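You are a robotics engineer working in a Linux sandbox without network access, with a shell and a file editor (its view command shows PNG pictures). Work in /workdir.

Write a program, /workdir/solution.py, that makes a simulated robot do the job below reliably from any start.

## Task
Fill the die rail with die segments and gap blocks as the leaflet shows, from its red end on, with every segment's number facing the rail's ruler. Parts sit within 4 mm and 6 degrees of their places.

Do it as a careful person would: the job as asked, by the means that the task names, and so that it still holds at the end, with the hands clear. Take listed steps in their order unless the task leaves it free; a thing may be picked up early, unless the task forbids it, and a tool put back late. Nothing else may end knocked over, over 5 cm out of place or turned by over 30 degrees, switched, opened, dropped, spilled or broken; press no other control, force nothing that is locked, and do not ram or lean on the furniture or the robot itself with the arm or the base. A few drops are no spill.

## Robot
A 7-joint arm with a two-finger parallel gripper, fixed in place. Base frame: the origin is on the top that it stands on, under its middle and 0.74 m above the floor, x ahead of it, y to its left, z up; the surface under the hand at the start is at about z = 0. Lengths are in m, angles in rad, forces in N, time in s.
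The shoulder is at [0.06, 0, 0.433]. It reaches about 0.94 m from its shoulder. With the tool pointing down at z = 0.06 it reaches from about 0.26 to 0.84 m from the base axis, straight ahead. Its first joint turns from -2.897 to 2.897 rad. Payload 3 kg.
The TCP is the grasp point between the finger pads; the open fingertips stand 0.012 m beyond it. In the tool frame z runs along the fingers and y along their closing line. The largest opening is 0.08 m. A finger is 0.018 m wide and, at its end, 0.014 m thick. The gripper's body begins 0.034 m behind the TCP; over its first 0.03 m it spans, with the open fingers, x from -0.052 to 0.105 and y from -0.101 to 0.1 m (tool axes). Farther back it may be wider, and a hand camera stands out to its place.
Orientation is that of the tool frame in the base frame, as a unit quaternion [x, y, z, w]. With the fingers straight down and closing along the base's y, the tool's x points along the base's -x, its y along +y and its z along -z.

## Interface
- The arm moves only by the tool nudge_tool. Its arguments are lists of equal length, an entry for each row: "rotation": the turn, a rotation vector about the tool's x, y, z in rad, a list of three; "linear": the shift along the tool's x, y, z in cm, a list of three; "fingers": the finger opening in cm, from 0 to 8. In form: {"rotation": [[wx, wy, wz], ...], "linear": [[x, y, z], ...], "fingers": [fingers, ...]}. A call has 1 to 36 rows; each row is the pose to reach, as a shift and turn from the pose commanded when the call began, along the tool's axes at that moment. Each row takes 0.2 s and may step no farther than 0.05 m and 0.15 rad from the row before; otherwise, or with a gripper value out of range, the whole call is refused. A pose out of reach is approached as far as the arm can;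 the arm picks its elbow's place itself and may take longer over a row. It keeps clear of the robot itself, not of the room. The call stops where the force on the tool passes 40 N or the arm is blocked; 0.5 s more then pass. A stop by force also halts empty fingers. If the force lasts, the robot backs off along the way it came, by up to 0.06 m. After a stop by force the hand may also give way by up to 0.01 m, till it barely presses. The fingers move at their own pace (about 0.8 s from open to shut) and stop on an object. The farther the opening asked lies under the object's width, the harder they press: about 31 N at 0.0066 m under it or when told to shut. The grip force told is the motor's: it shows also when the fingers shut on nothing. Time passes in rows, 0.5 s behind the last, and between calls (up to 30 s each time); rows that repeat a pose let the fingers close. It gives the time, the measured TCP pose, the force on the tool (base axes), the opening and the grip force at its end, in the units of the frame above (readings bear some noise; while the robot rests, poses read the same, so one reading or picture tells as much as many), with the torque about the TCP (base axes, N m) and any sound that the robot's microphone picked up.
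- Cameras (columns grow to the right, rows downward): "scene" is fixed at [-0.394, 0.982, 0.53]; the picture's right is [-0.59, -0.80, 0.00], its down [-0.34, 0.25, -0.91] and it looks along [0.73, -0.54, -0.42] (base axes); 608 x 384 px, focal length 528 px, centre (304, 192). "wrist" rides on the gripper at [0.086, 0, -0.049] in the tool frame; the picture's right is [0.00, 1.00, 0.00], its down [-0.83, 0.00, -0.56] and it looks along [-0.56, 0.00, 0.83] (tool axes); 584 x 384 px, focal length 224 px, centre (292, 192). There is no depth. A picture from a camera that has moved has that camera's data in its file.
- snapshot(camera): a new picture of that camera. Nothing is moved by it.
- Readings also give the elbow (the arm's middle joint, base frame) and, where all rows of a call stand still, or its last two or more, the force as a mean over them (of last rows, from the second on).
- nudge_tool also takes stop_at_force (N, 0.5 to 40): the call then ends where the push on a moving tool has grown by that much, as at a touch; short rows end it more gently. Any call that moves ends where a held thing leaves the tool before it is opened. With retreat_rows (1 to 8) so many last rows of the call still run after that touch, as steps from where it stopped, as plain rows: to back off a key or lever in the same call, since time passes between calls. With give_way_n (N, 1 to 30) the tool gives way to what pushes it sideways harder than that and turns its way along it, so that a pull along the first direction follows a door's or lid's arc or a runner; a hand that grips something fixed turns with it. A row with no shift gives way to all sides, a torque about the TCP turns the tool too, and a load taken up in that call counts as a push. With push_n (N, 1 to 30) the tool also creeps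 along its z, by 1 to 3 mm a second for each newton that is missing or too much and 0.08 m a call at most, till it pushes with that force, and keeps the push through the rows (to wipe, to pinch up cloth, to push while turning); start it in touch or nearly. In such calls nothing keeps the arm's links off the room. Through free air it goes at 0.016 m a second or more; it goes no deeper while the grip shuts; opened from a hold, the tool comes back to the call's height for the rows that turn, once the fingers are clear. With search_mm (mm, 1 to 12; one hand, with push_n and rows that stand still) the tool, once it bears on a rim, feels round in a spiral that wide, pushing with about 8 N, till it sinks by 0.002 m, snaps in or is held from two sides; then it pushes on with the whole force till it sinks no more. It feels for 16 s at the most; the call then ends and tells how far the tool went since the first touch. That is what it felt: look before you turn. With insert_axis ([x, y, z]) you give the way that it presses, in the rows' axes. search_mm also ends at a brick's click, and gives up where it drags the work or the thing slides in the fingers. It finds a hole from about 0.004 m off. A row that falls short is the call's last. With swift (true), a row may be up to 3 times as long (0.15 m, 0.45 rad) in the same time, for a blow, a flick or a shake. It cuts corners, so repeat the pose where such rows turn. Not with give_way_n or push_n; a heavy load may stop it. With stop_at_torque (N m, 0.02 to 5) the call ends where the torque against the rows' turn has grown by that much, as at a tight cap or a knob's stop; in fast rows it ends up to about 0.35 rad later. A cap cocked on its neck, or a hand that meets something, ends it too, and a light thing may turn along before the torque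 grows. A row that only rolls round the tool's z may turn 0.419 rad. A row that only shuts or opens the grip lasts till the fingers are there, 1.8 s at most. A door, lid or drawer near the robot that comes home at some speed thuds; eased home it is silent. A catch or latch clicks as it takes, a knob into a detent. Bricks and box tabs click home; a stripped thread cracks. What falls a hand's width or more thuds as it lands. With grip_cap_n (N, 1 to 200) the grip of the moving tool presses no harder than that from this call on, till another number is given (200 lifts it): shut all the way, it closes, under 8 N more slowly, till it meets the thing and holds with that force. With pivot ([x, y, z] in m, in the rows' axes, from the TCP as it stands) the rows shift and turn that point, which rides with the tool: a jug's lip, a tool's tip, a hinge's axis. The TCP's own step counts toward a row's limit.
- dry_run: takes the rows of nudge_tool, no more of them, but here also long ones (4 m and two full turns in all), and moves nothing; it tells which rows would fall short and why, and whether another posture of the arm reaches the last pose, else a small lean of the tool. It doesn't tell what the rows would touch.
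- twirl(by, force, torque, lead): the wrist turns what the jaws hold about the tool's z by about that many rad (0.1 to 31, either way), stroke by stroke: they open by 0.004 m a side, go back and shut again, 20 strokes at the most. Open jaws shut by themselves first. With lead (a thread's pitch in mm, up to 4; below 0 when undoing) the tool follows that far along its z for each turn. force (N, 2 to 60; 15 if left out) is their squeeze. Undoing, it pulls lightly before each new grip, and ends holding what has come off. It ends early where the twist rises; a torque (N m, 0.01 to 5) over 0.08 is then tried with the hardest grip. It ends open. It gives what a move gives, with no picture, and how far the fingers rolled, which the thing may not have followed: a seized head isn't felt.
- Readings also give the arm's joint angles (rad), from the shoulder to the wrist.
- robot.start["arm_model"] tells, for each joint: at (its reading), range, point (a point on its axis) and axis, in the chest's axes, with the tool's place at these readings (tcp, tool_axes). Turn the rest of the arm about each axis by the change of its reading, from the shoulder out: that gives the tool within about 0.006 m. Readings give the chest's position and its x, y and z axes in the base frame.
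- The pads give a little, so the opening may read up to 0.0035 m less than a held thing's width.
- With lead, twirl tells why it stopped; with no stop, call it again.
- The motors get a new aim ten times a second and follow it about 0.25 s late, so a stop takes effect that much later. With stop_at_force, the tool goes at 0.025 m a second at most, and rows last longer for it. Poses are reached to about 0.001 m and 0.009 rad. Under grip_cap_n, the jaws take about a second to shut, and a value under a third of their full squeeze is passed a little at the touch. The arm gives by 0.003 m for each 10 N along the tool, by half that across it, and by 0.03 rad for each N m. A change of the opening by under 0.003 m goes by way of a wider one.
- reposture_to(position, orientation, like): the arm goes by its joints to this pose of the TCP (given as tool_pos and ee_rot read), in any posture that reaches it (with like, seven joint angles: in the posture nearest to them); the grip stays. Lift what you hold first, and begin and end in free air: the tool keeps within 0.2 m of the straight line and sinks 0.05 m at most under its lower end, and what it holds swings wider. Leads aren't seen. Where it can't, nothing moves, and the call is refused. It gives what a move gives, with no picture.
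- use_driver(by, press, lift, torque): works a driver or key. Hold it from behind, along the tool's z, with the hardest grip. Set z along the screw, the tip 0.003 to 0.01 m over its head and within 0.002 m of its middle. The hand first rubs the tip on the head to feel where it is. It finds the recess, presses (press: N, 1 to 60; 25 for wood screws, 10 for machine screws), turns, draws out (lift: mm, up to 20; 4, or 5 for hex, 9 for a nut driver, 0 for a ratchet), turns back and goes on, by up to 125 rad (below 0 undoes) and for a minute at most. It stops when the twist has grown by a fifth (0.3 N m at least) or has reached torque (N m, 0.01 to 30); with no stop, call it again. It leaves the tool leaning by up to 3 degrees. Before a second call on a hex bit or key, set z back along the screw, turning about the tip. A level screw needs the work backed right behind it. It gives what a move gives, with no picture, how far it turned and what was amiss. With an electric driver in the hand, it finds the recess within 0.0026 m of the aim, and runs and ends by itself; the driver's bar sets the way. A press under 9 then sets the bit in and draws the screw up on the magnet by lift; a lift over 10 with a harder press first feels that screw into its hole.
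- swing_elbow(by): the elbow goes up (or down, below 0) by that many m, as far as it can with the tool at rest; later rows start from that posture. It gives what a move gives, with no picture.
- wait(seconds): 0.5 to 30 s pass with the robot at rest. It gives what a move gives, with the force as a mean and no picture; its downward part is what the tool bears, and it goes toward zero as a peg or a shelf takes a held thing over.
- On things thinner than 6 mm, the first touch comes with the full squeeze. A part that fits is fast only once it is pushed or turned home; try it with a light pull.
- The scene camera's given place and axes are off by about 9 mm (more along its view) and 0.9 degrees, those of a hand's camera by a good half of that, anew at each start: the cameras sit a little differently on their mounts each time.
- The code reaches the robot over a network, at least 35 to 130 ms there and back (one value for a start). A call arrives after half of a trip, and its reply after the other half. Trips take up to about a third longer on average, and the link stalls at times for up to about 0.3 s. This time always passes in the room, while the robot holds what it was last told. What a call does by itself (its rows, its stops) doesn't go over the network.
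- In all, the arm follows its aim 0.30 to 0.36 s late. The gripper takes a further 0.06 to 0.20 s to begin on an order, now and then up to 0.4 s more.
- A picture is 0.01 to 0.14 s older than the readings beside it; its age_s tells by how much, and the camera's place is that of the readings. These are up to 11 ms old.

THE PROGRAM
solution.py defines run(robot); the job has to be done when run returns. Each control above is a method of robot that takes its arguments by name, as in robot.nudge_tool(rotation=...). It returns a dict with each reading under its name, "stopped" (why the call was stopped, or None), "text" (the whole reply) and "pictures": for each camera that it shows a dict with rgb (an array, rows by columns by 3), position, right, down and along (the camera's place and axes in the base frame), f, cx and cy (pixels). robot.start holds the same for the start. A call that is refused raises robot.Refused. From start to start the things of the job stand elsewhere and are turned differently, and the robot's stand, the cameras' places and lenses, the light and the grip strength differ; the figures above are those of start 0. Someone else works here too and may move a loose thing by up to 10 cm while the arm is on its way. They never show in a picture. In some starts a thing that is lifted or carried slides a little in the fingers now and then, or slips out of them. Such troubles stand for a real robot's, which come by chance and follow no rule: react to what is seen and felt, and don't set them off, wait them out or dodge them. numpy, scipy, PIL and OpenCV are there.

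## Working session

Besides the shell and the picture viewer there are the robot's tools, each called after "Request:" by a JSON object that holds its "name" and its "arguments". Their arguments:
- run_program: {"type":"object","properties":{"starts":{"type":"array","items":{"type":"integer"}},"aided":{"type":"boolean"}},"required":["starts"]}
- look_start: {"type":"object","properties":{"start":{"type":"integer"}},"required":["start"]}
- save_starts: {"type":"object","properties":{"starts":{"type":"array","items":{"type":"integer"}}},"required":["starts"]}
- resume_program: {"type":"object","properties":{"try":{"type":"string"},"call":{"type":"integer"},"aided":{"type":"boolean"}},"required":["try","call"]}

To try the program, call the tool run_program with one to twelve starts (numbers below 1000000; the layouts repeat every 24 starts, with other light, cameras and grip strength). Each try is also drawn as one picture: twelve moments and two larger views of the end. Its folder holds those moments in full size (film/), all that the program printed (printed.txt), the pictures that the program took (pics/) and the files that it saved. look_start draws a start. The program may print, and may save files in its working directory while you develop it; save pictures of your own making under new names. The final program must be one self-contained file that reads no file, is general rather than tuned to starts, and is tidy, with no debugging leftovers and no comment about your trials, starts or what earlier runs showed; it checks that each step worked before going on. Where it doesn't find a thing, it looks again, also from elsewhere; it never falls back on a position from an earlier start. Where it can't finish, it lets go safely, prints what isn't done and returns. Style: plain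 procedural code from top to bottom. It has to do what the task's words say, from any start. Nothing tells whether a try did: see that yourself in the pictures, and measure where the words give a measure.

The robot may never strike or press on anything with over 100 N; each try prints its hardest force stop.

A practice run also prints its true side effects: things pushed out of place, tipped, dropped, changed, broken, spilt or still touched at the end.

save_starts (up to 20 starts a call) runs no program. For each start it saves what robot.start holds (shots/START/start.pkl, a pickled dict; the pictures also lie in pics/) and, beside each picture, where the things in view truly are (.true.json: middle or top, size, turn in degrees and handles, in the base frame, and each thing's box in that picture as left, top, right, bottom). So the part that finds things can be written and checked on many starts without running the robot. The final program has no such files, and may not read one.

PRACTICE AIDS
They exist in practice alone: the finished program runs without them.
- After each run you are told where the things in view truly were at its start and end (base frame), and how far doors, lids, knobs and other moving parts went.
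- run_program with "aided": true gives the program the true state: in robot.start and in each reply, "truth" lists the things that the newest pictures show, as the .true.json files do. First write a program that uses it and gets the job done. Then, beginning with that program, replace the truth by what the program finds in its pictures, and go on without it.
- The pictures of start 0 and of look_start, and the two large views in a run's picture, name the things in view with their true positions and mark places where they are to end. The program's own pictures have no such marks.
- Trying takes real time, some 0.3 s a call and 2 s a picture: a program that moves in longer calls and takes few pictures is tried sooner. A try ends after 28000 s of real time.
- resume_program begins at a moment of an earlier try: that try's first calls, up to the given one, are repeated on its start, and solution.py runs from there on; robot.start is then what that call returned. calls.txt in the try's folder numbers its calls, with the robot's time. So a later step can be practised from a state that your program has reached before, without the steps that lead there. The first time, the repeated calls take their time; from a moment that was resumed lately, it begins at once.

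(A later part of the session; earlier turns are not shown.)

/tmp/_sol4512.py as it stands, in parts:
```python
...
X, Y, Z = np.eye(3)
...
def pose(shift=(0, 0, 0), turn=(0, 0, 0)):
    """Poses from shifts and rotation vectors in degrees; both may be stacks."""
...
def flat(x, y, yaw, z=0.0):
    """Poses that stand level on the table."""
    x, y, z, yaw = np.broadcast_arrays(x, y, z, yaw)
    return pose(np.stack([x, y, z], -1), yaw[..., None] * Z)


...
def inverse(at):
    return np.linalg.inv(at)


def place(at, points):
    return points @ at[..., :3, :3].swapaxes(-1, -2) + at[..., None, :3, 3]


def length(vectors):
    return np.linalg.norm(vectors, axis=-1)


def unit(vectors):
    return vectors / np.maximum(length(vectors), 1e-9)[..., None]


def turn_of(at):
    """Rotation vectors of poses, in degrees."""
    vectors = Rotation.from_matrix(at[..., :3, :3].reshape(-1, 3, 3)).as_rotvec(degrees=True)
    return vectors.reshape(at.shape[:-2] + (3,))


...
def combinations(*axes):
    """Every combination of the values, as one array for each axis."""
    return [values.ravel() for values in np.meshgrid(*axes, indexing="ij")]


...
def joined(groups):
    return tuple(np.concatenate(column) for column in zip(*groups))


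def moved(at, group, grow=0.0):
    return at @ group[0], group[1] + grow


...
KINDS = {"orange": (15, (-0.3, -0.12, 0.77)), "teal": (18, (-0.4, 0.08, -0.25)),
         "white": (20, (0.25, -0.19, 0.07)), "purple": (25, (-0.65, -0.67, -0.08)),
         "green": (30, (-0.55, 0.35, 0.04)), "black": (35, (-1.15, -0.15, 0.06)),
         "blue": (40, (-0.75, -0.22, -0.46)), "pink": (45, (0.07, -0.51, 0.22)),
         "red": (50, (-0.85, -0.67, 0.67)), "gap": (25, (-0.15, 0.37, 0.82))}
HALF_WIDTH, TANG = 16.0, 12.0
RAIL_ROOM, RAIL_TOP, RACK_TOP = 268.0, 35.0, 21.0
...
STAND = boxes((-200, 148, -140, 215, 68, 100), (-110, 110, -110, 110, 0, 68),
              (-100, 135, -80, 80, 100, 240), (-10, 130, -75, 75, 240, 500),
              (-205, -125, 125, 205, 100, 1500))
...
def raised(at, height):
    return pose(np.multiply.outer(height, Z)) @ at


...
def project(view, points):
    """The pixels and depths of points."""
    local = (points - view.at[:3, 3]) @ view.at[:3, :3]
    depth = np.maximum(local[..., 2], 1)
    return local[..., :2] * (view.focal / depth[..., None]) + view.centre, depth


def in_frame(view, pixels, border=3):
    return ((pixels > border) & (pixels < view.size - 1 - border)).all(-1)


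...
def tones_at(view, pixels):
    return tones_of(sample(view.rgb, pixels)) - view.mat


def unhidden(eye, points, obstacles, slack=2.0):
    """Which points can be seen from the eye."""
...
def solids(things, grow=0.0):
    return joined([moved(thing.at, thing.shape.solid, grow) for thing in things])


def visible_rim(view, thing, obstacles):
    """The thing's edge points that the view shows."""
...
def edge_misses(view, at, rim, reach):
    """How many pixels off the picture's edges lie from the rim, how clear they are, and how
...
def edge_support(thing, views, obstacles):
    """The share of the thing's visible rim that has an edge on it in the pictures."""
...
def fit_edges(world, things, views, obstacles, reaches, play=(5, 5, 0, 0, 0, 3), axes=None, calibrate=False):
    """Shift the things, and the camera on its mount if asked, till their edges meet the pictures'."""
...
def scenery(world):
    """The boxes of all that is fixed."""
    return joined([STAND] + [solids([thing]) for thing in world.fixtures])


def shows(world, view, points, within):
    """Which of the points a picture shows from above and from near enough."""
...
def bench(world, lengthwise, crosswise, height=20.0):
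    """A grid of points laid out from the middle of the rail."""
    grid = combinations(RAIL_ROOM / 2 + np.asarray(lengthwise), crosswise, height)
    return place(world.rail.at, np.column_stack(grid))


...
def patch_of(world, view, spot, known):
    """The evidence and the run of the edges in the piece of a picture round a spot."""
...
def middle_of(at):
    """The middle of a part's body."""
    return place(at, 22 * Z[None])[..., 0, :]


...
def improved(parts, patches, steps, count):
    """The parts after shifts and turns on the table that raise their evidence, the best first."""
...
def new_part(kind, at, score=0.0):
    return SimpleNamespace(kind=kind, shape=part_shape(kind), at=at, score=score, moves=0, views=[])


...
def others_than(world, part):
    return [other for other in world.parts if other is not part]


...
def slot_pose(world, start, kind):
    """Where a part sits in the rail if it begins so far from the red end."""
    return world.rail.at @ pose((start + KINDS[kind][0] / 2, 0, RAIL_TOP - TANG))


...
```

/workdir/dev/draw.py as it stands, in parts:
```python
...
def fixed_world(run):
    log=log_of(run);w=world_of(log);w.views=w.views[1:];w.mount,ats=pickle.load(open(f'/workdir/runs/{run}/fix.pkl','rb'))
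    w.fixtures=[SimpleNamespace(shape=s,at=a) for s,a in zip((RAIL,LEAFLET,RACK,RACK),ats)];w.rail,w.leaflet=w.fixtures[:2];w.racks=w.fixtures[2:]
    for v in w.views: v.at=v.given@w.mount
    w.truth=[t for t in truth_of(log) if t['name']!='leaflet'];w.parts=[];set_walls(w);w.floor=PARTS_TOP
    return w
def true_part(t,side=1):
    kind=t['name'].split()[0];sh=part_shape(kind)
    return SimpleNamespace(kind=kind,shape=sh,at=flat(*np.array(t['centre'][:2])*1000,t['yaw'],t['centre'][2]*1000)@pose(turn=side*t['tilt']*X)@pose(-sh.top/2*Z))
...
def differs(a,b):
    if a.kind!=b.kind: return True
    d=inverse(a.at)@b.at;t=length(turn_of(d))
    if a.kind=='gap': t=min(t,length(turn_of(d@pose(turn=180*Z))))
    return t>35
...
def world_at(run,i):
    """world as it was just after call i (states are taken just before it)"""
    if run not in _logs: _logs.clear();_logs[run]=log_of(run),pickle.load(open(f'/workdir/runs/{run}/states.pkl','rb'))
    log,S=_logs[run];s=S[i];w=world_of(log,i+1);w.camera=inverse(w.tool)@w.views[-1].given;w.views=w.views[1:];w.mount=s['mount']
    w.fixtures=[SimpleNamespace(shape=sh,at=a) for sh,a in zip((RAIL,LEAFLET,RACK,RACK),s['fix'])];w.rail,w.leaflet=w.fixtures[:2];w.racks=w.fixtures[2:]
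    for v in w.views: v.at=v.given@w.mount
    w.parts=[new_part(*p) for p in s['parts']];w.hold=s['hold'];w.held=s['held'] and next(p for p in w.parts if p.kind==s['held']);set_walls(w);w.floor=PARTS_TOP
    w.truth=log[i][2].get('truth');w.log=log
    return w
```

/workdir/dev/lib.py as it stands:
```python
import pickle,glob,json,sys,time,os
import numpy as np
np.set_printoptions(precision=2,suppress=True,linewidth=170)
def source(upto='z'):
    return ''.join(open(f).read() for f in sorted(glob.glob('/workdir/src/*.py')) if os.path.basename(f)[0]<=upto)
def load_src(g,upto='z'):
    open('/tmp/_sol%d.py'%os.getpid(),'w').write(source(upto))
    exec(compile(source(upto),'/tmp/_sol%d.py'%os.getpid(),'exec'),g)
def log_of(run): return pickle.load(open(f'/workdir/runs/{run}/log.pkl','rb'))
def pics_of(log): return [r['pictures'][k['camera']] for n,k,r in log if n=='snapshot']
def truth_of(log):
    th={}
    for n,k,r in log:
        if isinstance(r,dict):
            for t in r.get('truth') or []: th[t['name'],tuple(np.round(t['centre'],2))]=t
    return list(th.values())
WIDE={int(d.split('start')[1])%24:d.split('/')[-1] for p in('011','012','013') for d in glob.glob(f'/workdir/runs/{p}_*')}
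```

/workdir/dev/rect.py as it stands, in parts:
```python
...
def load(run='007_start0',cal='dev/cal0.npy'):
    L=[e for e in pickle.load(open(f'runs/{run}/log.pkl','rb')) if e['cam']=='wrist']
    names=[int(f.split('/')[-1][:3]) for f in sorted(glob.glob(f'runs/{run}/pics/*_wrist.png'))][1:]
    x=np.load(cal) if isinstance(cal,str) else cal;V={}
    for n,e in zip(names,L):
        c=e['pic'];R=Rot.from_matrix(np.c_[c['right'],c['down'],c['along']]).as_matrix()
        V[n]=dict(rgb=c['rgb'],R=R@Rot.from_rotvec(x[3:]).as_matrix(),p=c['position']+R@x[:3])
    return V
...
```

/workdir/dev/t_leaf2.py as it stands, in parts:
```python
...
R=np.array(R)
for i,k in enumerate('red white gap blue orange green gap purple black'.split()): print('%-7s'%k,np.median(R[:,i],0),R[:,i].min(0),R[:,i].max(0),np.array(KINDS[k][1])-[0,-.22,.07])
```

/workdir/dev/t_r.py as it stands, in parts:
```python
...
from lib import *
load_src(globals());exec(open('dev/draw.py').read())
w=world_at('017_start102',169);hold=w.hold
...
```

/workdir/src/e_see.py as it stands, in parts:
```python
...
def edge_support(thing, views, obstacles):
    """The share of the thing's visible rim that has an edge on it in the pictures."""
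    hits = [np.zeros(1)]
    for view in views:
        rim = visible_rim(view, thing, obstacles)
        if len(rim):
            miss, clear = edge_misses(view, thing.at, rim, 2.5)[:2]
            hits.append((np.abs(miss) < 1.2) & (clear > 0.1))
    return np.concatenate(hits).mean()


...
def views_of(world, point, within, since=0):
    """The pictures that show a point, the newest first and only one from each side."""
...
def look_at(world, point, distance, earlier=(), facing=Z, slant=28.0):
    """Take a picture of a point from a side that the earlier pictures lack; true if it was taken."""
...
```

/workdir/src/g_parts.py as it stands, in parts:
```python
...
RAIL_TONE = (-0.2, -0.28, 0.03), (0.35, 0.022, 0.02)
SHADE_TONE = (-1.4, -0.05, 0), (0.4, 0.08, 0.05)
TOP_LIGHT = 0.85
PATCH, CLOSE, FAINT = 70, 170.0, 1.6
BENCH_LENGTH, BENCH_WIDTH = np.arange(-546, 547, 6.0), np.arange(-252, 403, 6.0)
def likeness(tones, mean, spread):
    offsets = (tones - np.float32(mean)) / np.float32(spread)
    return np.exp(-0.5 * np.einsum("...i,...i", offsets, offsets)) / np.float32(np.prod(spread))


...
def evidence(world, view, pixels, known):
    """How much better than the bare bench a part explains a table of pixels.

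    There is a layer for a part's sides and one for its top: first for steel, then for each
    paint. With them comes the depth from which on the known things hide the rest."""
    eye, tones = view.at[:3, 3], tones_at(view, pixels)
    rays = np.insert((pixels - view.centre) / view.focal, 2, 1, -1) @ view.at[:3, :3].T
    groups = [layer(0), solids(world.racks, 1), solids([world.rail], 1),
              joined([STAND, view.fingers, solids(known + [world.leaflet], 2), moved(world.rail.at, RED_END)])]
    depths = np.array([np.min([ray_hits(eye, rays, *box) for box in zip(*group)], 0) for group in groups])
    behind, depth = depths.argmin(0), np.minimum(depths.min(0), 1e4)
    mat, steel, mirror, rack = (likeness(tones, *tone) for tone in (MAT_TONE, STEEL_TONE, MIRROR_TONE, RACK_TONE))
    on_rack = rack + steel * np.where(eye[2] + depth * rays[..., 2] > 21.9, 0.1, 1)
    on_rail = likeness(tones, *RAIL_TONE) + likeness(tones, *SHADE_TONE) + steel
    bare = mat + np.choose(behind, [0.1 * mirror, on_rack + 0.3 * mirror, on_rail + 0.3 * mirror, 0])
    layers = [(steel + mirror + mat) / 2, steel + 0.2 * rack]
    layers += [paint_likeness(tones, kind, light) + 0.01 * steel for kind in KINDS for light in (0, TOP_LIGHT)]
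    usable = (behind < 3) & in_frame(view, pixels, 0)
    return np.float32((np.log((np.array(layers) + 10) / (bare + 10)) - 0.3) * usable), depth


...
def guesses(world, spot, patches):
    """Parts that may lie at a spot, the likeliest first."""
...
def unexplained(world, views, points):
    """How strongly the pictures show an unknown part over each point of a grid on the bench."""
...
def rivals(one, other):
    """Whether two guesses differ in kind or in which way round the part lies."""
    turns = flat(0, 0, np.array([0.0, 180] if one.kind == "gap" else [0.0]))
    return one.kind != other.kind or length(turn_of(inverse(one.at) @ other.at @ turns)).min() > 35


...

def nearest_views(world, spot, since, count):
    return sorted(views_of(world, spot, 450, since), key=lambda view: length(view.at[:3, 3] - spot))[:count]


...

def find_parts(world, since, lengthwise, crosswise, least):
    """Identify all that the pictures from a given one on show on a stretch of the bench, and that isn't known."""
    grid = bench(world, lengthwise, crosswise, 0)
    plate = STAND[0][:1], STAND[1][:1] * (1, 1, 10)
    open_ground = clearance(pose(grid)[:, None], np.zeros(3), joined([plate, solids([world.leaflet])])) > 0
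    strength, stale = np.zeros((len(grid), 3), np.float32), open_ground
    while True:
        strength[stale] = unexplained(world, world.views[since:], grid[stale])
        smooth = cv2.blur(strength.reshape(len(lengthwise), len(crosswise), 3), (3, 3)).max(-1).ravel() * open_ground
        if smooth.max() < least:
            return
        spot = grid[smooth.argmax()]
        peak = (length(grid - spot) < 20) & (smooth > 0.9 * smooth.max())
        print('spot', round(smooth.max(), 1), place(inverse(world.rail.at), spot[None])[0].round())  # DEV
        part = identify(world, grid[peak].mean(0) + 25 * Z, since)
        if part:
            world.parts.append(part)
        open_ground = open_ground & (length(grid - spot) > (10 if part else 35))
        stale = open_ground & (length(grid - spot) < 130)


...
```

View /workdir/dev/a.png

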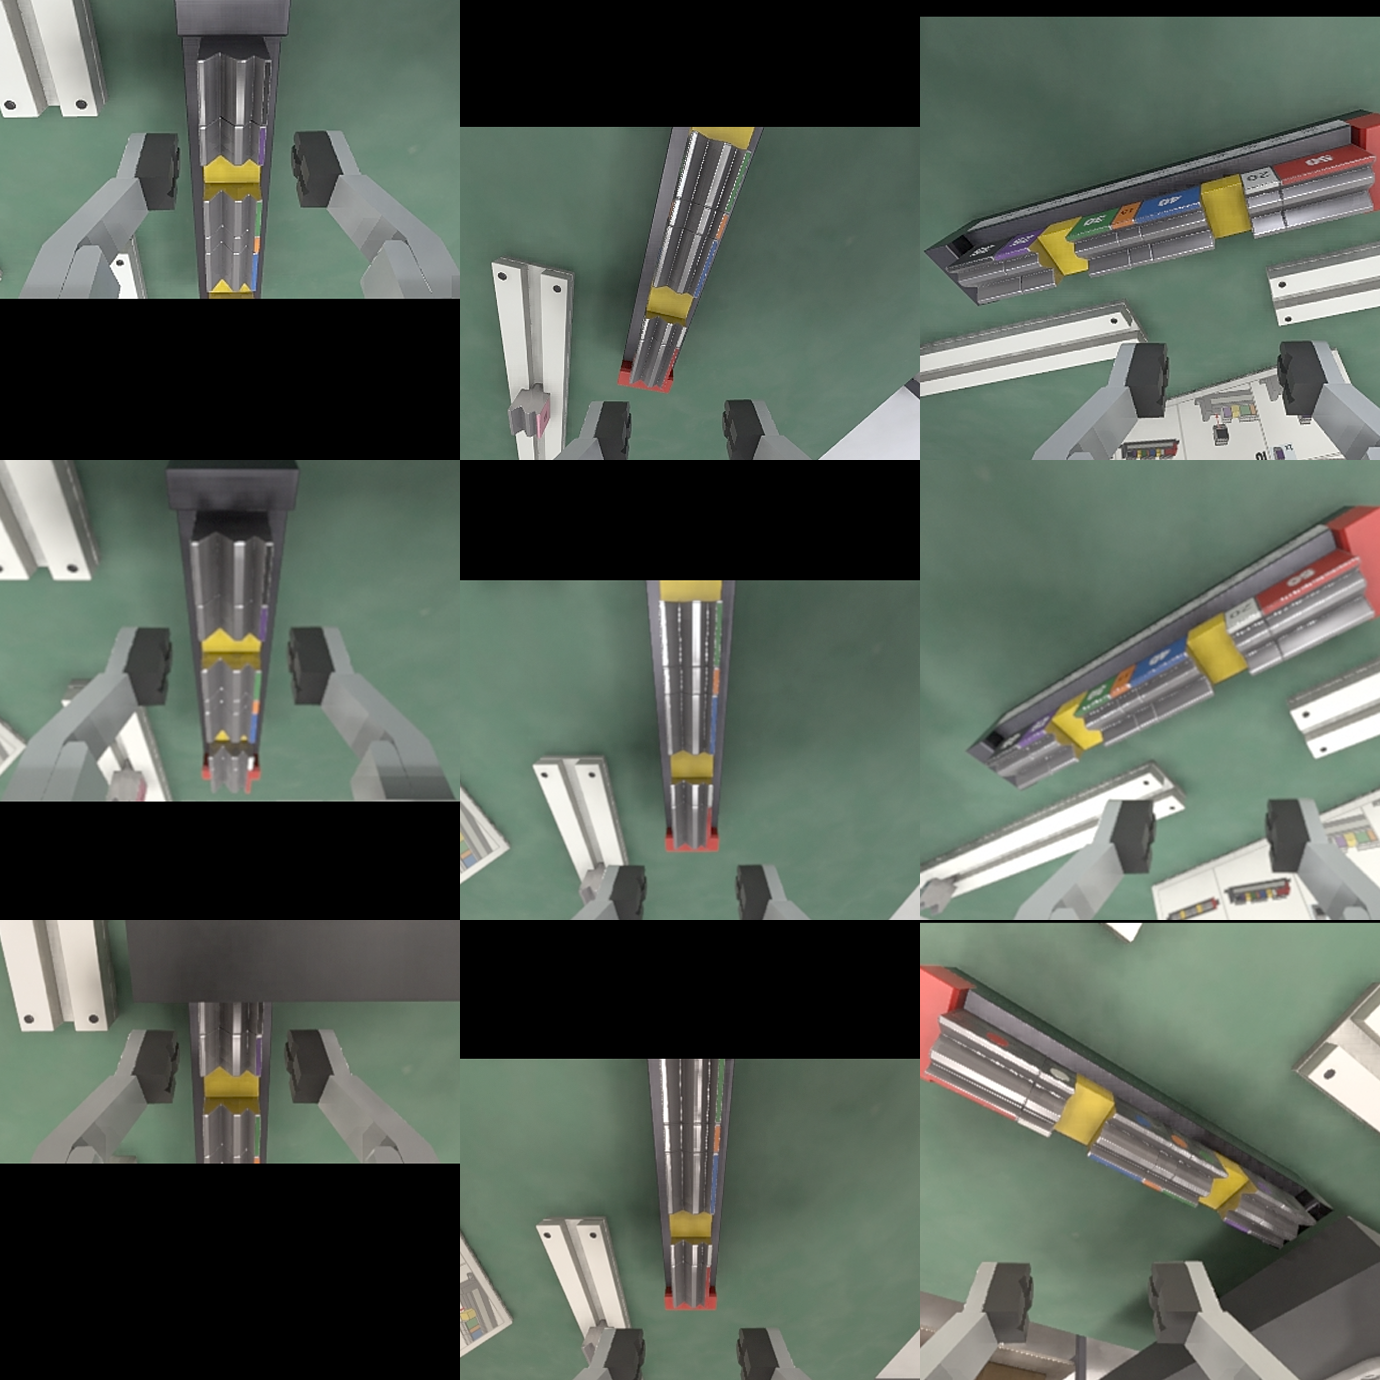

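```bash
cd /workdir && cat > dev/t_rail.py <<'E'
import sys;sys.path.insert(0,'dev')
from lib import *
load_src(globals());exec(open('dev/draw.py').read())
ORDER='red white gap blue orange green gap purple black'.split();ST=np.cumsum([0]+[KINDS[k][0] for k in ORDER])
def scores(w,kind,at,views,others):
    p=new_part(kind,at);patches=[patch_of(w,v,middle_of(at),others) for v in views]
    m=improved([p],patches,(1,.7,.5),700)[0].score
    ob=joined([scenery(w),solids(others,-.6) if others else STAND,moved(at,p.shape.core,-.6)])
    fit_edges(w,[p],views,ob,(3,2.5,2,1.5,1.5),(1.5,.5,0,0,0,0),w.rail.at)
    return '%5.1f/%.2f'%(m,edge_support(p,views,ob)),(inverse(at)@p.at)[:2,3].round(1)
for run in sys.argv[1:]:
    log=log_of(run);S=pickle.load(open(f'runs/{run}/states.pkl','rb'));seen=0
    for i in S:
        if log[i][0]=='snapshot' and not S[i]['held']:
            rail=S[i]['fix'][0] if S[i]['fix'] else None
            if rail is None: continue
            n=sum(abs((inverse(rail)@a)[2,3]-23)<.01 and abs((inverse(rail)@a)[1,3])<1 for k,a in S[i]['parts'])
            if n>seen:
                seen=n;w=world_at(run,i);k=ORDER[n-1];at=slot_pose(w,ST[n-1],k);oth=[p for p in w.parts if length(p.at[:3,3]-at[:3,3])>1];v=w.views[-1:]
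                s=scores(w,k,at,v,oth)
                wf=world_at(run,len(log)-1);vf=[x for x in wf.views[-4:] if shows(wf,x,middle_of(at)[None],260)[0]];of=[p for p in wf.parts if length(p.at[:3,3]-at[:3,3])>1]
                print(run[4:],'%-7s'%k,'ok',*s,'flip',scores(w,k,at@flat(0,0,180.),v,oth)[0],'up',scores(w,k,raised(at,12),v,oth)[0],'next',scores(w,ORDER[n],slot_pose(w,ST[n],ORDER[n]),v,w.parts)[0] if n<9 else '     -    ',
                  *(['| end',len(vf),*scores(wf,k,at,vf,of),'flip',scores(wf,k,at@flat(0,0,180.),vf,of)[0]] if vf else []))
E
python dev/t_rail.py 017_start99 017_start114 017_start103
```

```text
start99 red     ok   3.2/0.95 [-0.2  0.4] flip   1.7/0.66 up  -0.5/0.48 next  -1.3/0.33 | end 2   2.7/0.91 [ 0.9 -0.2] flip   1.6/0.80
start99 white   ok   1.0/0.94 [-0.3  0.3] flip   0.4/0.70 up  -1.1/0.34 next  -1.3/0.21 | end 2   0.8/0.89 [ 0.7 -0.3] flip   0.6/0.74
start99 gap     ok   2.5/0.99 [ 0.7 -0.2] flip   2.5/0.99 up   1.2/0.27 next  -3.1/0.20 | end 3   1.5/0.90 [ 0.  -0.2] flip   1.5/0.90
start99 blue    ok   0.6/0.92 [ 1. -0.] flip  -0.1/0.68 up  -0.9/0.38 next  -1.0/0.29 | end 4   1.4/0.88 [ 0.3 -0.2] flip   0.6/0.77
start99 orange  ok   0.9/0.96 [-0.1  0.4] flip   0.2/0.72 up  -1.4/0.34 next  -2.2/0.25 | end 4   0.2/0.89 [ 0.  -0.6] flip   0.1/0.70
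start99 green   ok   1.3/0.87 [-0.6  0.2] flip   0.5/0.61 up  -1.1/0.45 next  -1.1/0.14 | end 4   0.9/0.90 [ 0.1 -0.5] flip   0.5/0.73
start99 gap     ok   2.6/0.99 [ 0.6 -0.4] flip   2.7/0.99 up   1.4/0.31 next  -1.6/0.22 | end 3   0.5/0.97 [ 0.  -0.3] flip   0.6/0.97
start99 purple  ok  -0.0/0.91 [ 0.2 -0.3] flip  -0.4/0.81 up  -1.1/0.37 next  -2.4/0.26 | end 3   0.4/0.90 [ 0.4 -0.1] flip   0.3/0.75
start99 black   ok   0.8/0.94 [ 0.2 -0.8] flip   0.2/0.80 up  -0.9/0.46 next      -     | end 3   1.2/0.90 [ 0.2 -0.6] flip   0.5/0.74
start114 red     ok   3.9/0.87 [-0.6 -0.2] flip   2.8/0.64 up   0.7/0.44 next  -1.0/0.28 | end 2   3.7/0.80 [ 0.5 -0.3] flip   2.5/0.67
start114 white   ok  -0.4/0.75 [0.2 0.1] flip  -0.3/0.64 up  -0.2/0.37 next  -2.2/0.30 | end 2   0.8/0.79 [ 0.4 -0.5] flip   0.7/0.67
start114 gap     ok   1.5/0.96 [-0.3 -0.7] flip   1.5/0.96 up  -0.8/0.31 next  -3.1/0.22 | end 3   1.9/0.96 [-0.5 -0.5] flip   1.9/0.96
start114 blue    ok   2.8/0.83 [-0.2 -0.3] flip   1.7/0.60 up  -0.2/0.48 next  -0.7/0.34 | end 4   2.8/0.83 [-0.1 -0.4] flip   1.9/0.71
start114 orange  ok   0.9/0.80 [-0.2 -0.9] flip   0.3/0.64 up  -0.9/0.38 next  -1.8/0.32 | end 4   0.6/0.78 [-0.1 -0.5] flip   0.4/0.68
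start114 green   ok   1.2/0.84 [-0.8 -0.6] flip   0.9/0.59 up  -0.8/0.36 next  -1.2/0.04 | end 4   1.4/0.79 [-0.7 -0.4] flip   1.0/0.67
start114 gap     ok   3.3/0.98 [-0.3 -0.4] flip   3.3/0.98 up   1.9/0.34 next  -2.1/0.17 | end 3   0.9/0.91 [-0.6 -0.1] flip   0.9/0.91
start114 purple  ok  -0.2/0.79 [ 0.2 -0.7] flip  -0.3/0.64 up  -0.5/0.31 next  -1.7/0.22 | end 3   0.4/0.82 [ 0.1 -0.5] flip   0.1/0.65
start114 black   ok   0.8/0.80 [ 0.3 -0.7] flip   0.4/0.68 up  -0.5/0.51 next      -     | end 3   1.3/0.82 [-0.5 -0.6] flip   1.0/0.71
start103 red     ok   1.4/0.91 [ 0.6 -0.1] flip   0.6/0.72 up  -1.5/0.28 next  -1.9/0.27 | end 3   2.0/0.85 [0.2 0. ] flip   1.0/0.66
start103 white   ok   1.2/0.94 [-0.2  0.2] flip   0.5/0.65 up  -1.0/0.43 next  -0.9/0.08 | end 3   0.8/0.90 [-0.  -0.2] flip   0.6/0.74
start103 gap     ok   2.5/0.97 [0.3 0. ] flip   2.5/0.97 up   1.2/0.25 next  -3.3/0.16 | end 3   1.2/0.97 [0.2 0.1] flip   1.2/0.97
start103 blue    ok   3.2/0.92 [0.3 0.2] flip   1.7/0.63 up   0.0/0.39 next  -0.3/0.34 | end 3   2.2/0.84 [ 0.2 -0.2] flip   1.6/0.68
start103 orange  ok   1.3/0.92 [0.3 0.3] flip   0.6/0.59 up  -0.7/0.36 next  -1.0/0.31 | end 3   0.3/0.77 [-0.3 -0.4] flip   0.2/0.62
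start103 green   ok   2.1/0.90 [-0.7 -0.6] flip   1.4/0.88 up   1.3/0.57 next  -3.9/0.24 | end 4   1.2/0.80 [-0.3 -0.5] flip   1.0/0.66
start103 gap     ok   1.1/0.93 [0.5 0.2] flip   1.1/0.93 up   0.3/0.42 next   0.1/0.17 | end 3   1.1/0.95 [-0.1 -0.3] flip   1.1/0.95
start103 purple  ok   0.8/0.88 [ 0.5 -0.2] flip   0.5/0.76 up  -0.5/0.35 next  -0.8/0.33 | end 3   0.9/0.83 [-0.1  0.2] flip   0.6/0.70
start103 black   ok  -0.3/0.72 [-0.2 -0.4] flip  -0.3/0.59 up  -0.2/0.45 next      -     | end 2   3.2/0.80 [-0.3  0.2] flip   2.9/0.63
```

```bash
cd /workdir && cat > dev/t_conf.py <<'E'
import sys;sys.path.insert(0,'dev')
from lib import *
load_src(globals());exec(open('dev/draw.py').read())
def scores(w,kind,at,views,others):
    p=new_part(kind,at);patches=[patch_of(w,v,middle_of(at),others) for v in views]
    p=improved([p],patches,(1.5,1,.7,.5),700)[0]
    ob=joined([scenery(w),solids(others,-.6) if others else STAND,moved(at,p.shape.core,-.6)])
    fit_edges(w,[p],views,ob,(3,2.5,2,1.5,1.5),(1.5,1.5,0,0,0,2))
    return '%4.1f/%.2f'%(p.score,edge_support(p,views,ob))
for run in sys.argv[1:]:
    log=log_of(run);S=pickle.load(open(f'runs/{run}/states.pkl','rb'));out=[]
    for i in S:
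        if log[i][0]=='snapshot' and not S[i]['held'] and S[i]['parts'] and i+1 in S and i>75 and i<330:
            w=world_at(run,i)
            if w.gap>75: continue
            p=min(w.parts,key=lambda p:length(middle_of(p.at)-w.tool[:3,3]));
            if p.at[2,3]>22 or length(middle_of(p.at)-w.tool[:3,3])>130: continue
            oth=others_than(w,p);v=w.views[-1:]
            out.append('%s%s %s f%s s%s'%(p.kind[:4],'' if p.at[2,2]>.9 else '*',scores(w,p.kind,p.at,v,oth),scores(w,p.kind,p.at@flat(0,0,180.),v,oth),scores(w,p.kind,pose((9,7,0))@p.at,v,oth)[-4:]))
    print(run,' | '.join(out))
E
python dev/t_conf.py 017_start99 017_start114 > /tmp/p1 & python dev/t_conf.py 017_start103 017_start102 >/tmp/p2; wait; cat /tmp/p1 /tmp/p2
```

```text
017_start99 red  9.9/0.89 f 8.2/0.63 s0.56 | whit  5.8/0.87 f 5.0/0.77 s0.30 | gree  8.5/0.91 f 6.1/0.81 s0.55 | whit  5.5/0.87 f 4.9/0.71 s0.21 | gap  6.5/0.99 f 6.5/0.99 s0.06 | blue  7.3/0.93 f 6.2/0.71 s0.40 | oran  4.6/0.88 f 3.6/0.71 s0.28 | gree  6.8/0.85 f 5.6/0.64 s0.45 | gap  6.8/0.99 f 6.8/0.99 s0.08 | gap  6.8/0.89 f 6.8/0.89 s0.06 | purp  6.7/0.84 f 5.5/0.67 s0.30 | blac  8.7/0.84 f 7.5/0.70 s0.30 | blac* 10.8/0.89 f 8.0/0.89 s0.25
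017_start114 red 11.3/0.70 f 9.6/0.56 s0.42 | whit  5.4/0.84 f 4.5/0.65 s0.36 | gap  6.8/0.99 f 6.8/0.99 s0.30 | blue  8.0/0.71 f 7.0/0.60 s0.34 | oran  4.1/0.75 f 3.5/0.60 s0.24 | gree  6.3/0.75 f 5.1/0.58 s0.34 | gap  6.8/0.99 f 6.8/0.99 s0.07 | purp -5.0/0.04 f-5.1/0.05 s0.08 | purp*  9.9/0.80 f 7.2/0.81 s0.36 | purp*  8.9/0.81 f 7.1/0.82 s0.25 | purp*  8.8/0.92 f 6.8/0.79 s0.27 | purp  6.1/0.85 f 5.9/0.78 s0.64 | purp  4.9/0.83 f 4.1/0.68 s0.35 | blac  7.0/0.87 f 6.3/0.68 s0.42 | blac  9.3/0.72 f 8.4/0.54 s0.30
017_start103 red 13.2/0.87 f11.4/0.72 s0.32 | red 10.9/0.85 f 8.9/0.69 s0.42 | red 10.5/0.86 f 9.0/0.66 s0.43 | whit  5.5/0.89 f 5.2/0.71 s0.42 | whit  4.0/0.54 f 3.9/0.54 s0.23 | whit  5.4/0.75 f 4.3/0.56 s0.44 | gap  6.8/0.99 f 6.9/0.99 s0.34 | gap  5.1/0.98 f 5.1/0.98 s0.43 | blue  9.2/0.85 f 7.7/0.68 s0.35 | blue  0.1/0.75 f 0.1/0.75 s0.00 | oran  4.5/0.84 f 3.3/0.63 s0.26 | gree  5.9/0.92 f 5.6/0.76 s0.39 | teal  2.4/0.89 f 1.0/0.73 s0.46 | gap  5.1/0.98 f 5.2/0.98 s0.35 | gap  5.7/0.98 f 5.7/0.98 s0.29 | gap  6.5/0.99 f 6.5/0.99 s0.31 | purp  6.3/0.70 f 5.3/0.54 s0.28 | blac  8.3/0.82 f 7.8/0.66 s0.36
017_start102 red 11.0/0.85 f 9.4/0.76 s0.50 | whit  4.2/0.85 f 3.8/0.66 s0.30 | gap  5.8/0.99 f 5.8/0.99 s0.06 | gap  6.0/0.93 f 6.0/0.93 s0.48 | gap  6.3/0.99 f 6.3/0.99 s0.00 | blue -8.8/0.00 f-8.8/0.00 s0.00 | blue*  6.5/0.62 f 3.8/0.56 s0.20 | blue*  7.9/0.69 f 5.1/0.70 s0.48 | blue*  7.0/0.54 f 4.1/0.54 s0.26 | blue*  8.0/0.70 f 5.4/0.67 s0.43 | blue*  7.6/0.65 f 4.7/0.58 s0.39 | blue*  9.2/0.64 f 6.7/0.64 s0.32 | blue*  6.7/0.57 f 4.0/0.53 s0.27 | blue*  9.3/0.60 f 6.7/0.64 s0.42 | blue*  7.2/0.60 f 4.4/0.46 s0.27 | blue*  6.5/0.58 f 3.9/0.44 s0.23 | blue*  6.9/0.56 f 4.1/0.48 s0.37 | blue*  7.2/0.63 f 4.5/0.59 s0.33 | blue*  7.4/0.60 f 4.8/0.58 s0.17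 | blue*  6.7/0.61 f 3.9/0.49 s0.18 | blue*  6.6/0.51 f 3.8/0.52 s0.15
```

```bash
cd /workdir && cat dev/t_id.py dev/both.sh dev/t_carve.py; cat > dev/t_rt.py <<'E'
import sys;sys.path.insert(0,'dev')
from lib import *
load_src(globals());exec(open('dev/draw.py').read())
# tones of the bare rail's top, its ruler wall, its back wall, its groove, and of crests
def pts(x,y,z): return np.column_stack(combinations(x,y,z))
R={'top':(pts(np.arange(5,265,4.),(-22,-18,-13,13,18,22),35.),Z),'ruler':(pts(np.arange(5,265,4.),-26.,(5,12,20,28,32)),-Y),'back':(pts(np.arange(5,265,4.),26.,(5,12,20,28,32)),Y),'groove':(pts(np.arange(5,265,4.),(-9,-7,-4,0,4,7,9),32.),Z),'end':(pts(np.arange(271,286,3.),np.arange(-22,23,4.),49.3),Z)}
T={k:[] for k in list(R)+['crest','side']}
for r in sorted(glob.glob('runs/01[45]*/fix.pkl')):
    w=fixed_world(r.split('/')[1]);ob=solids([true_part(t) for t in w.truth],3)
    for v in w.views:
        for k,(p,n) in R.items():
            P=place(w.rail.at,p);px,d=project(v,P);ok=in_frame(v,px)&(d<330)&(unit(v.at[:3,3]-P)@(w.rail.at[:3,:3]@n)>.35)&unhidden(v.at[:3,3],P,joined([ob,v.fingers,STAND]))
            if ok.any(): T[k].append(tones_at(v,px[ok][None])[0])
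for run in('017_start99','017_start114','017_start103'):
    w=world_at(run,len(log_of(run))-1)
    for v in w.views[-4:]:
        for p in w.parts:
            if p.at[2,3]>22 and p.kind!='gap':
                s=p.shape;P=place(p.at,s.skin);px,d=project(v,P);ok=in_frame(v,px)&~s.painted&((unit(v.at[:3,3]-P)*(s.facing@p.at[:3,:3].T)).sum(1)>.3)&(s.skin[:,2]>14)&unhidden(v.at[:3,3],P,joined([v.fingers,STAND,solids(others_than(w,p))]))
                for k,m in(('crest',s.facing[:,2]>.5),('side',s.facing[:,2]<.5)):
                    if (ok&m).any(): T[k].append(tones_at(v,px[ok&m][None])[0])
for k,t in T.items():
    t=np.concatenate(t);print(k,len(t),*np.percentile(t,[2,16,50,84,98],axis=0).T)
E
python dev/t_rt.py
```

```text
from lib import *
load_src(globals());exec(open('dev/draw.py').read())
for a in sys.argv[3:]: exec(a)
rng=np.random.default_rng(1)
for d in sorted(glob.glob('runs/'+sys.argv[1])):
    w=fixed_world(d[5:]);out=[];t0=time.time()
    for t in w.truth:
        c=np.array(t['centre'])*1000;spot=c+np.r_[rng.normal(0,5,2),0]
        V=views_of(w,c,260)
        V=sorted(V,key=lambda v:length(v.at[:3,3]-c))[:int(sys.argv[2])]
        if len(V)<2: continue
        P=[patch_of(w,v,spot,[]) for v in V]
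        G=guesses(w,spot,P);g=G[0];r=next((x for x in G if differs(x,g)),None)
        cands=[true_part(t,s) for s in (1,-1)]
        ok=any(not differs(x,g) for x in cands);cen=place(g.at,g.shape.top/2*Z[None])[0]
        m=(g.score-r.score)/g.score if r else 1
        if not ok or m<0.08 or length(cen-c)>2: print(d[-2:],t['name'][:6],round(t['tilt']),len(V),'OK ' if ok else 'BAD',g.kind,'err %.1f'%length(cen-c),'score %.1f'%g.score,'margin %.2f'%m,r and r.kind,r and round(length(turn_of(inverse(g.at)@r.at))),'true %.2f'%(improved(cands,P,(1,.7,.5),700)[0].score/g.score))
        out.append(g.score)
    print(d[5:],np.array(out).round(1),'%.1f s each'%((time.time()-t0)/len(out)))
#!/bin/bash
export OMP_NUM_THREADS=1 OPENBLAS_NUM_THREADS=1
s=$1; shift
(python $s '01[45]_start[468][0-9]' "$@" > /tmp/o1 2>&1; python $s '01[45]_start5[01]' "$@" >> /tmp/o1 2>&1 ) & python $s '01[45]_start5[2-9]' "$@" >/tmp/o2 2>&1; wait; cat /tmp/o1 /tmp/o2
from lib import *
load_src(globals());exec(open('dev/draw.py').read())
from rect import sheet
ims=[]
for d in sorted(glob.glob('runs/01[45]_*')):
    w=fixed_world(d[5:]);n=int(open(d+'/out.txt').readlines()[-1].split()[0]) if os.path.exists(d+'/out.txt') else 12
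    xs,ys=np.arange(-540,541,6.),np.arange(-200,381,6.);t=time.time()
    G=bench(w,xs,ys,0.);u=unexplained(w,w.views[:n],G).reshape(len(xs),len(ys),3)
    u=cv2.blur(u,(3,3)).max(-1)
    im=cv2.cvtColor(cv2.resize(np.clip(u.T[::-1]*40+128,0,255).astype('u1'),None,fx=3,fy=3,interpolation=0),cv2.COLOR_GRAY2RGB);vals=[];rest=u.copy()
    for tt in w.truth:
        p=place(inverse(w.rail.at),np.array([tt['centre']])*1000)[0];i,j=(p[0]-134+540)/6,(p[1]+200)/6
        cv2.circle(im,(int(i*3+1),int((len(ys)-1-j)*3+1)),14,(255,0,0),1);i,j=int(round(i)),int(round(j));vals.append(u[i-2:i+3,j-2:j+3].max());rest[max(i-7,0):i+8,max(j-7,0):j+8]=-3
    print(d[5:],n,np.array(vals).round(1),'rest %.1f'%rest.max(),'%.1fs'%(time.time()-t));ims.append(im)
sheet(ims,3)
top 36539 [-0.7  -0.44 -0.2   0.09  0.37] [-0.32 -0.3  -0.28 -0.27 -0.25] [-0.01  0.02  0.03  0.04  0.07]
ruler 1105 [-1.62 -1.41 -0.4   0.24  0.35] [-0.24 -0.22 -0.2  -0.02  0.07] [-0.05 -0.01  0.04  0.08  0.1 ]
back 9738 [-2.17 -1.73 -1.31 -0.97 -0.63] [-0.25 -0.18 -0.1  -0.    0.12] [-0.07 -0.02  0.01  0.03  0.11]
groove 42755 [-2.17 -1.62 -0.74 -0.19  0.21] [-0.49 -0.32 -0.29 -0.27 -0.25] [-0.02  0.01  0.03  0.05  0.22]
end 5515 [-0.83 -0.43 -0.12  0.15  0.4 ] [-0.3  -0.29 -0.28 -0.27 -0.23] [-0.01  0.02  0.03  0.04  0.06]
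crest 9430 [-0.76 -0.44 -0.12  0.32  0.8 ] [-0.33 -0.27 -0.25 -0.24 -0.16] [0.03 0.05 0.06 0.07 0.24]
side 1641 [-1.4  -0.89 -0.51 -0.05  0.48] [-0.33 -0.24 -0.16  0.23  0.47] [-0.02  0.05  0.08  0.7   0.97]
```

```bash
cd /workdir && python - <<'E'
s=open('src/g_parts.py').read()
old=s[s.index('    on_rack = rack + steel'):s.index('    layers += [paint_likeness')]
new='''    dark, height = likeness(tones, *RAIL_TONE) + likeness(tones, *SHADE_TONE), eye[2] + depth * rays[..., 2]
    on_rack = rack + 0.3 * mirror + steel * np.where(height > RACK_TOP, 0.1, 1)
    on_rail = dark + 0.3 * mirror + steel * np.where(height > RAIL_TOP, 0.15, 1)
    bare = mat + np.choose(behind, [0.1 * mirror, on_rack, on_rail, 0])
    layers = [(steel + mirror + mat) / 2 + dark * (behind == 2), steel + 0.2 * rack]
'''
s=s.replace(old,new)

old=s[s.index('def nearest_views'):s.index('def find_parts(')]
new='''def in_groove(world, part):
    return abs(place(inverse(world.rail.at), middle_of(part.at)[None])[0, 1]) < 3 and abs(part.at[2, 3] - RAIL_TOP + TANG) < 1


def measure(world, part, views):
    """Fit a part to the edges in the pictures, along the groove or on the table; gives how well they bear it out."""
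    obstacles = joined([scenery(world), moved(part.at, part.shape.core, -0.6)]
                       + [solids([other], -0.6) for other in others_than(world, part)])
    play = (1.5, 0.5, 0, 0, 0, 0) if in_groove(world, part) else (1.5, 1.5, 0, 0, 0, 2)
    fit_edges(world, [part], views, obstacles, (3, 2.5, 2, 1.5, 1.5), play, world.rail.at)
    return edge_support(part, views, obstacles)


def finalists(world, spot, views):
    """The few distinct parts that may lie at a spot, ranked by their evidence and their edges."""
    parts = []
    for part in guesses(world, spot, [patch_of(world, view, spot, world.parts) for view in views]):
        if len(parts) < 6 and all(rivals(part, other) for other in parts):
            part.support = measure(world, part, views)
            part.raw = part.score  # DEV
            part.score, part.views = part.score + 10 * part.support, views
            parts.append(part)
    return sorted(parts, key=lambda part: -part.score)


def identify(world, spot, since):
    """Look at a spot from more and more sides till it is plain what lies there; None if nothing does."""
    views, part = views_of(world, spot, 1.35 * CLOSE, since)[:4], None
    for _ in range(5):
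        if len(views) >= 2:
            part, *rest = finalists(world, spot, views)
            print('  guess', len(views), [(o.kind, round(o.raw, 1), round(o.support, 2)) for o in [part] + rest[:1]], place(inverse(world.rail.at), middle_of(part.at)[None])[0].round(), round(part.at[2, 2], 1))  # DEV
            if part.score < FAINT:
                return None
            if all(other.score < part.score - 1.3 for other in rest) or len(views) >= 5:
                break
            spot = middle_of(part.at)
        if not any(look_at(world, spot, CLOSE * factor, views) for factor in (1, 1.3, 1.7, 2.3)):
            break
        views = views + world.views[-1:]
    return part


'''
s=s.replace(old,new).replace("PATCH, CLOSE, FAINT = 70, 170.0, 1.6","PATCH, CLOSE, FAINT = 70, 170.0, 6.5")
open('src/g_parts.py','w').write(s)
s=open('src/e_see.py').read()
s=s.replace("    hits = [np.zeros(1)]\n","    hits = [np.zeros(8)]\n")
open('src/e_see.py','w').write(s)
E
cat > dev/t_id.py <<'E'
from lib import *
load_src(globals());exec(open('dev/draw.py').read())
for a in sys.argv[3:]: exec(a)
rng=np.random.default_rng(1)
for d in sorted(glob.glob('runs/'+sys.argv[1])):
    w=fixed_world(d[5:]);out=[];t0=time.time();ms=[]
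    for t in w.truth:
        c=np.array(t['centre'])*1000;spot=c+np.r_[rng.normal(0,5,2),0]
        V=views_of(w,c,260)
        V=sorted(V,key=lambda v:length(v.at[:3,3]-c))[:int(sys.argv[2])]
        if len(V)<2: continue
        g,r=(finalists(w,spot,V)*2)[:2]
        cands=[true_part(t,s) for s in (1,-1)]
        ok=any(not differs(x,g) for x in cands);cen=place(g.at,g.shape.top/2*Z[None])[0]
        m=g.score-r.score;ms.append(m)
        if not ok or m<1.0 or length(cen-c)>2: print(d[-2:],t['name'][:6],round(t['tilt']),len(V),'OK ' if ok else 'BAD',g.kind,'err %.1f'%length(cen-c),'%.1f/%.2f'%(g.raw,g.support),'vs',r.kind,'%.1f/%.2f'%(r.raw,r.support),round(length(turn_of(inverse(g.at)@r.at))))
        out.append(g.support)
    xs,ys=np.arange(-150,151,6.),np.arange(-18,19,6.);w.parts=[true_part(t) for t in w.truth]
    u=cv2.blur(unexplained(w,w.views,bench(w,xs,ys,0.)).reshape(len(xs),len(ys),3),(3,3)).max()
    e=[finalists(w,p,views_of(w,p,300)[:2])[0] for p in bench(w,(-100,0,100),0,40) if len(views_of(w,p,300))>1]
    print(d[5:],'min support %.2f'%min(out),'median margin %.1f'%np.median(ms),'%.1f s each'%((time.time()-t0)/len(out)),'empty rail %.1f'%u,['%.1f/%.2f'%(p.raw,p.support) for p in e])
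E
dev/both.sh dev/t_id.py 2
```

```text
48 white  90 2 OK  white err 0.8 6.6/0.74 vs white 5.6/0.74 180
014_start48 min support 0.69 median margin 2.9 1.5 s each empty rail 0.0 ['0.4/0.59', '0.5/0.55', '0.3/0.51']
015_start49 min support 0.70 median margin 2.8 1.4 s each empty rail 0.0 ['1.3/0.70', '0.5/0.62', '-0.2/0.57']
65 white  0 2 OK  white err 0.6 5.6/0.79 vs teal 4.8/0.78 0
015_start65 min support 0.74 median margin 2.6 1.4 s each empty rail 0.0 ['0.8/0.59', '0.4/0.61', '0.2/0.43']
015_start69 min support 0.77 median margin 2.7 1.6 s each empty rail 0.0 ['0.4/0.46', '0.0/0.33', '0.6/0.70']
82 orange 90 2 OK  orange err 0.4 3.1/0.80 vs orange 2.4/0.83 180
015_start82 min support 0.62 median margin 2.4 1.4 s each empty rail 0.3 ['1.1/0.49', '-0.2/0.29', '0.0/0.39']
50 gap bl 0 2 OK  gap err 2.1 7.5/0.69 vs gap 5.4/0.40 178
50 purple 0 2 BAD white err 2.5 5.1/0.70 vs teal 5.0/0.60 0
014_start50 min support 0.69 median margin 2.1 1.6 s each empty rail 0.0 ['0.4/0.38', '0.5/0.38', '0.2/0.30']
015_start51 min support 0.70 median margin 2.7 1.6 s each empty rail 0.0 ['0.5/0.49', '0.1/0.49', '0.3/0.35']
015_start52 min support 0.67 median margin 2.7 1.7 s each empty rail 0.2 ['-0.1/0.49', '-0.3/0.36', '-0.0/0.30']
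015_start53 min support 0.76 median margin 3.0 1.4 s each empty rail 0.2 ['0.2/0.54', '0.3/0.39', '0.8/0.68']
015_start54 min support 0.75 median margin 2.4 1.4 s each empty rail 0.0 ['-0.1/0.27', '0.3/0.43', '1.7/0.68']
015_start55 min support 0.72 median margin 2.7 1.5 s each empty rail 0.0 ['0.7/0.16', '0.8/0.54', '-0.4/0.57']
56 white  90 2 BAD white err 1.3 7.2/0.81 vs white 6.7/0.80 180
015_start56 min support 0.76 median margin 2.6 1.5 s each empty rail 0.1 ['-0.1/0.67', '0.3/0.71', '0.6/0.77']
015_start57 min support 0.75 median margin 2.5 1.5 s each empty rail 0.0 ['0.7/0.28', '-0.3/0.55', '0.0/0.68']
015_start59 min support 0.72 median margin 2.9 1.5 s each empty rail 0.0 ['0.7/0.47', '-0.3/0.42', '-0.3/0.29']
```

```bash
cd /workdir && cat > dev/t_rail2.py <<'E'
import sys;sys.path.insert(0,'dev')
from lib import *
load_src(globals());exec(open('dev/draw.py').read())
def groups(w,p,views):
    ob=joined([scenery(w),moved(p.at,p.shape.core,-.6)]+[solids([o],-.6) for o in others_than(w,p)]);H=[];A=[]
    for v in views:
        rim=visible_rim(v,p,ob)
        if len(rim): m,c=edge_misses(v,p.at,rim,2.5)[:2];H.append((abs(m)<1.2)&(c>.1));A.append(abs(rim[:,1,0])>.5)
    H,A=np.concatenate(H),np.concatenate(A);return '%.2f,%.2f'%(H[A].mean(),H[~A].mean())
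for run in sys.argv[1:]:
    if run.startswith('017'):
        w=world_at(run,len(log_of(run))-1);P=w.parts
        for p in P:
            if p.at[2,3]<22: continue
            w.parts=[o for o in P if o is not p];V=views_of(w,middle_of(p.at),260,len(w.views)-4)[:3]
            x=place(inverse(w.rail.at),middle_of(p.at)[None])[0,0]-134;xs,ys=x+np.arange(-18,19,6.),np.arange(-18,19,6.)
            u=cv2.blur(unexplained(w,V,bench(w,xs,ys,0.)).reshape(len(xs),len(ys),3),(3,3)).max()
            F=finalists(w,middle_of(p.at)+(4,3,0),V);g,r=(F*2)[:2]
            print(run[9:],p.kind,len(V),'u %.1f'%u,'OK ' if not rivals(g,p) and length(g.at[:3,3]-p.at[:3,3])<3 else 'BAD',g.kind,'%.1f/%.2f'%(g.raw,g.support),groups(w,g,V),'vs',r.kind,'%.1f/%.2f'%(r.raw,r.support),groups(w,r,V))
    else:
        w=fixed_world(run);w.parts=[true_part(t) for t in w.truth];o=[]
        for p in bench(w,(-100,0,100),0,40):
            V=views_of(w,p,300)[:2];g=finalists(w,p,V)[0];o.append('%s %.1f/%.2f %s'%(g.kind,g.raw,g.support,groups(w,g,V)))
        print(run,o)
E
export OMP_NUM_THREADS=1 OPENBLAS_NUM_THREADS=1; python dev/t_rail2.py 017_start99 017_start114 > /tmp/p1 & python dev/t_rail2.py 017_start103 015_start49 015_start56 015_start54 015_start53 015_start69 >/tmp/p2; wait; cat /tmp/p1 /tmp/p2
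```

```text
99 red 2 u 2.3 OK  red 3.2/0.89 0.92,0.88 vs pink 2.5/0.80 0.90,0.54
99 white 2 u 0.3 OK  white 0.8/0.86 0.90,0.87 vs white 0.9/0.72 0.73,0.74
99 gap 3 u 2.6 OK  gap 1.6/0.86 0.98,0.86 vs gap 1.4/0.59 0.53,0.72
99 blue 3 u 0.8 OK  blue 2.1/0.81 0.87,0.72 vs pink 1.6/0.85 0.89,0.77
99 orange 3 u 0.3 BAD red 0.8/0.94 0.99,1.00 vs pink 0.7/0.90 0.95,1.00
99 green 3 u 0.8 OK  green 1.5/0.83 0.89,0.74 vs black 1.4/0.83 0.87,0.79
99 gap 3 u 2.0 OK  gap 0.6/0.92 0.96,0.97 vs gap 0.5/0.60 0.55,0.71
99 purple 3 u 1.2 BAD red 0.9/0.89 0.93,1.00 vs pink 0.8/0.86 0.92,0.82
99 black 3 u 0.1 BAD pink 1.7/0.85 0.91,0.73 vs black 2.1/0.80 0.85,0.74
114 blue 3 u 1.7 OK  blue 3.5/0.80 0.80,0.83 vs pink 2.8/0.68 0.73,0.58
114 red 2 u 2.5 BAD red 4.3/0.72 0.81,0.46 vs pink 3.5/0.68 0.78,0.43
114 gap 3 u 2.7 OK  gap 1.9/0.71 0.87,0.60 vs gap 1.7/0.51 0.48,0.54
114 gap 3 u 2.4 OK  gap 1.0/0.68 0.74,0.71 vs red 0.7/0.61 0.63,0.67
114 green 3 u 1.3 OK  green 1.4/0.71 0.75,0.66 vs black 1.1/0.65 0.70,0.58
114 black 3 u 0.6 OK  black 2.1/0.79 0.83,0.73 vs green 1.8/0.69 0.76,0.59
114 white 2 u 1.4 OK  white 1.1/0.75 0.80,0.74 vs red 0.7/0.71 0.77,0.66
114 orange 3 u 0.5 BAD red 0.6/0.79 0.92,0.62 vs orange 0.7/0.77 0.90,0.67
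114 purple 3 u 0.5 BAD red 0.6/0.71 0.77,0.68 vs pink 0.6/0.70 0.77,0.64
103 purple 3 u 1.5 BAD green 1.0/0.76 0.82,0.70 vs purple 1.2/0.71 0.76,0.66
103 blue 3 u 1.0 OK  blue 2.8/0.83 0.86,0.78 vs red 2.3/0.82 0.86,0.71
103 gap 3 u 2.6 OK  gap 1.2/0.94 0.99,0.99 vs gap 1.1/0.51 0.56,0.41
103 gap 3 u 2.5 OK  gap 1.1/0.89 0.91,0.96 vs gap 0.9/0.65 0.57,0.81
103 black 2 u 2.4 OK  black 4.1/0.75 0.77,0.76 vs blue 3.7/0.79 0.81,0.79
103 green 3 u 1.1 OK  green 2.1/0.71 0.75,0.67 vs black 2.0/0.60 0.68,0.46
103 orange 3 u 0.3 BAD black 0.4/0.55 0.63,0.39 vs red 0.5/0.49 0.61,0.30
103 red 3 u 1.5 OK  red 2.7/0.84 0.88,0.75 vs blue 2.5/0.79 0.90,0.53
103 white 3 u 0.9 OK  white 1.0/0.87 0.91,0.87 vs black 0.8/0.85 0.93,0.72
015_start49 ['blue 1.3/0.70 0.76,0.47', 'red 0.5/0.62 0.74,0.31', 'blue -0.2/0.57 0.68,0.35']
015_start56 ['teal -0.1/0.67 0.20,0.84', 'orange 0.3/0.71 0.67,0.90', 'pink 0.6/0.77 0.85,0.60']
015_start54 ['orange -0.1/0.27 nan,0.36', 'teal 0.3/0.43 0.00,0.53', 'red 1.7/0.68 0.79,0.36']
015_start53 ['orange 0.2/0.54 0.20,0.66', 'blue 0.3/0.39 0.44,0.26', 'red 0.8/0.68 0.77,0.45']
015_start69 ['blue 0.4/0.46 0.58,0.29', 'orange 0.0/0.33 nan,1.00', 'pink 0.6/0.70 0.80,0.51']/workdir/dev/t_rail2.py:9: RuntimeWarning: Mean of empty slice.
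  H,A=np.concatenate(H),np.concatenate(A);return '%.2f,%.2f'%(H[A].mean(),H[~A].mean())
numpy/_core/_methods.py:144: RuntimeWarning: invalid value encountered in scalar divide
  ret = ret.dtype.type(ret / rcount)
```

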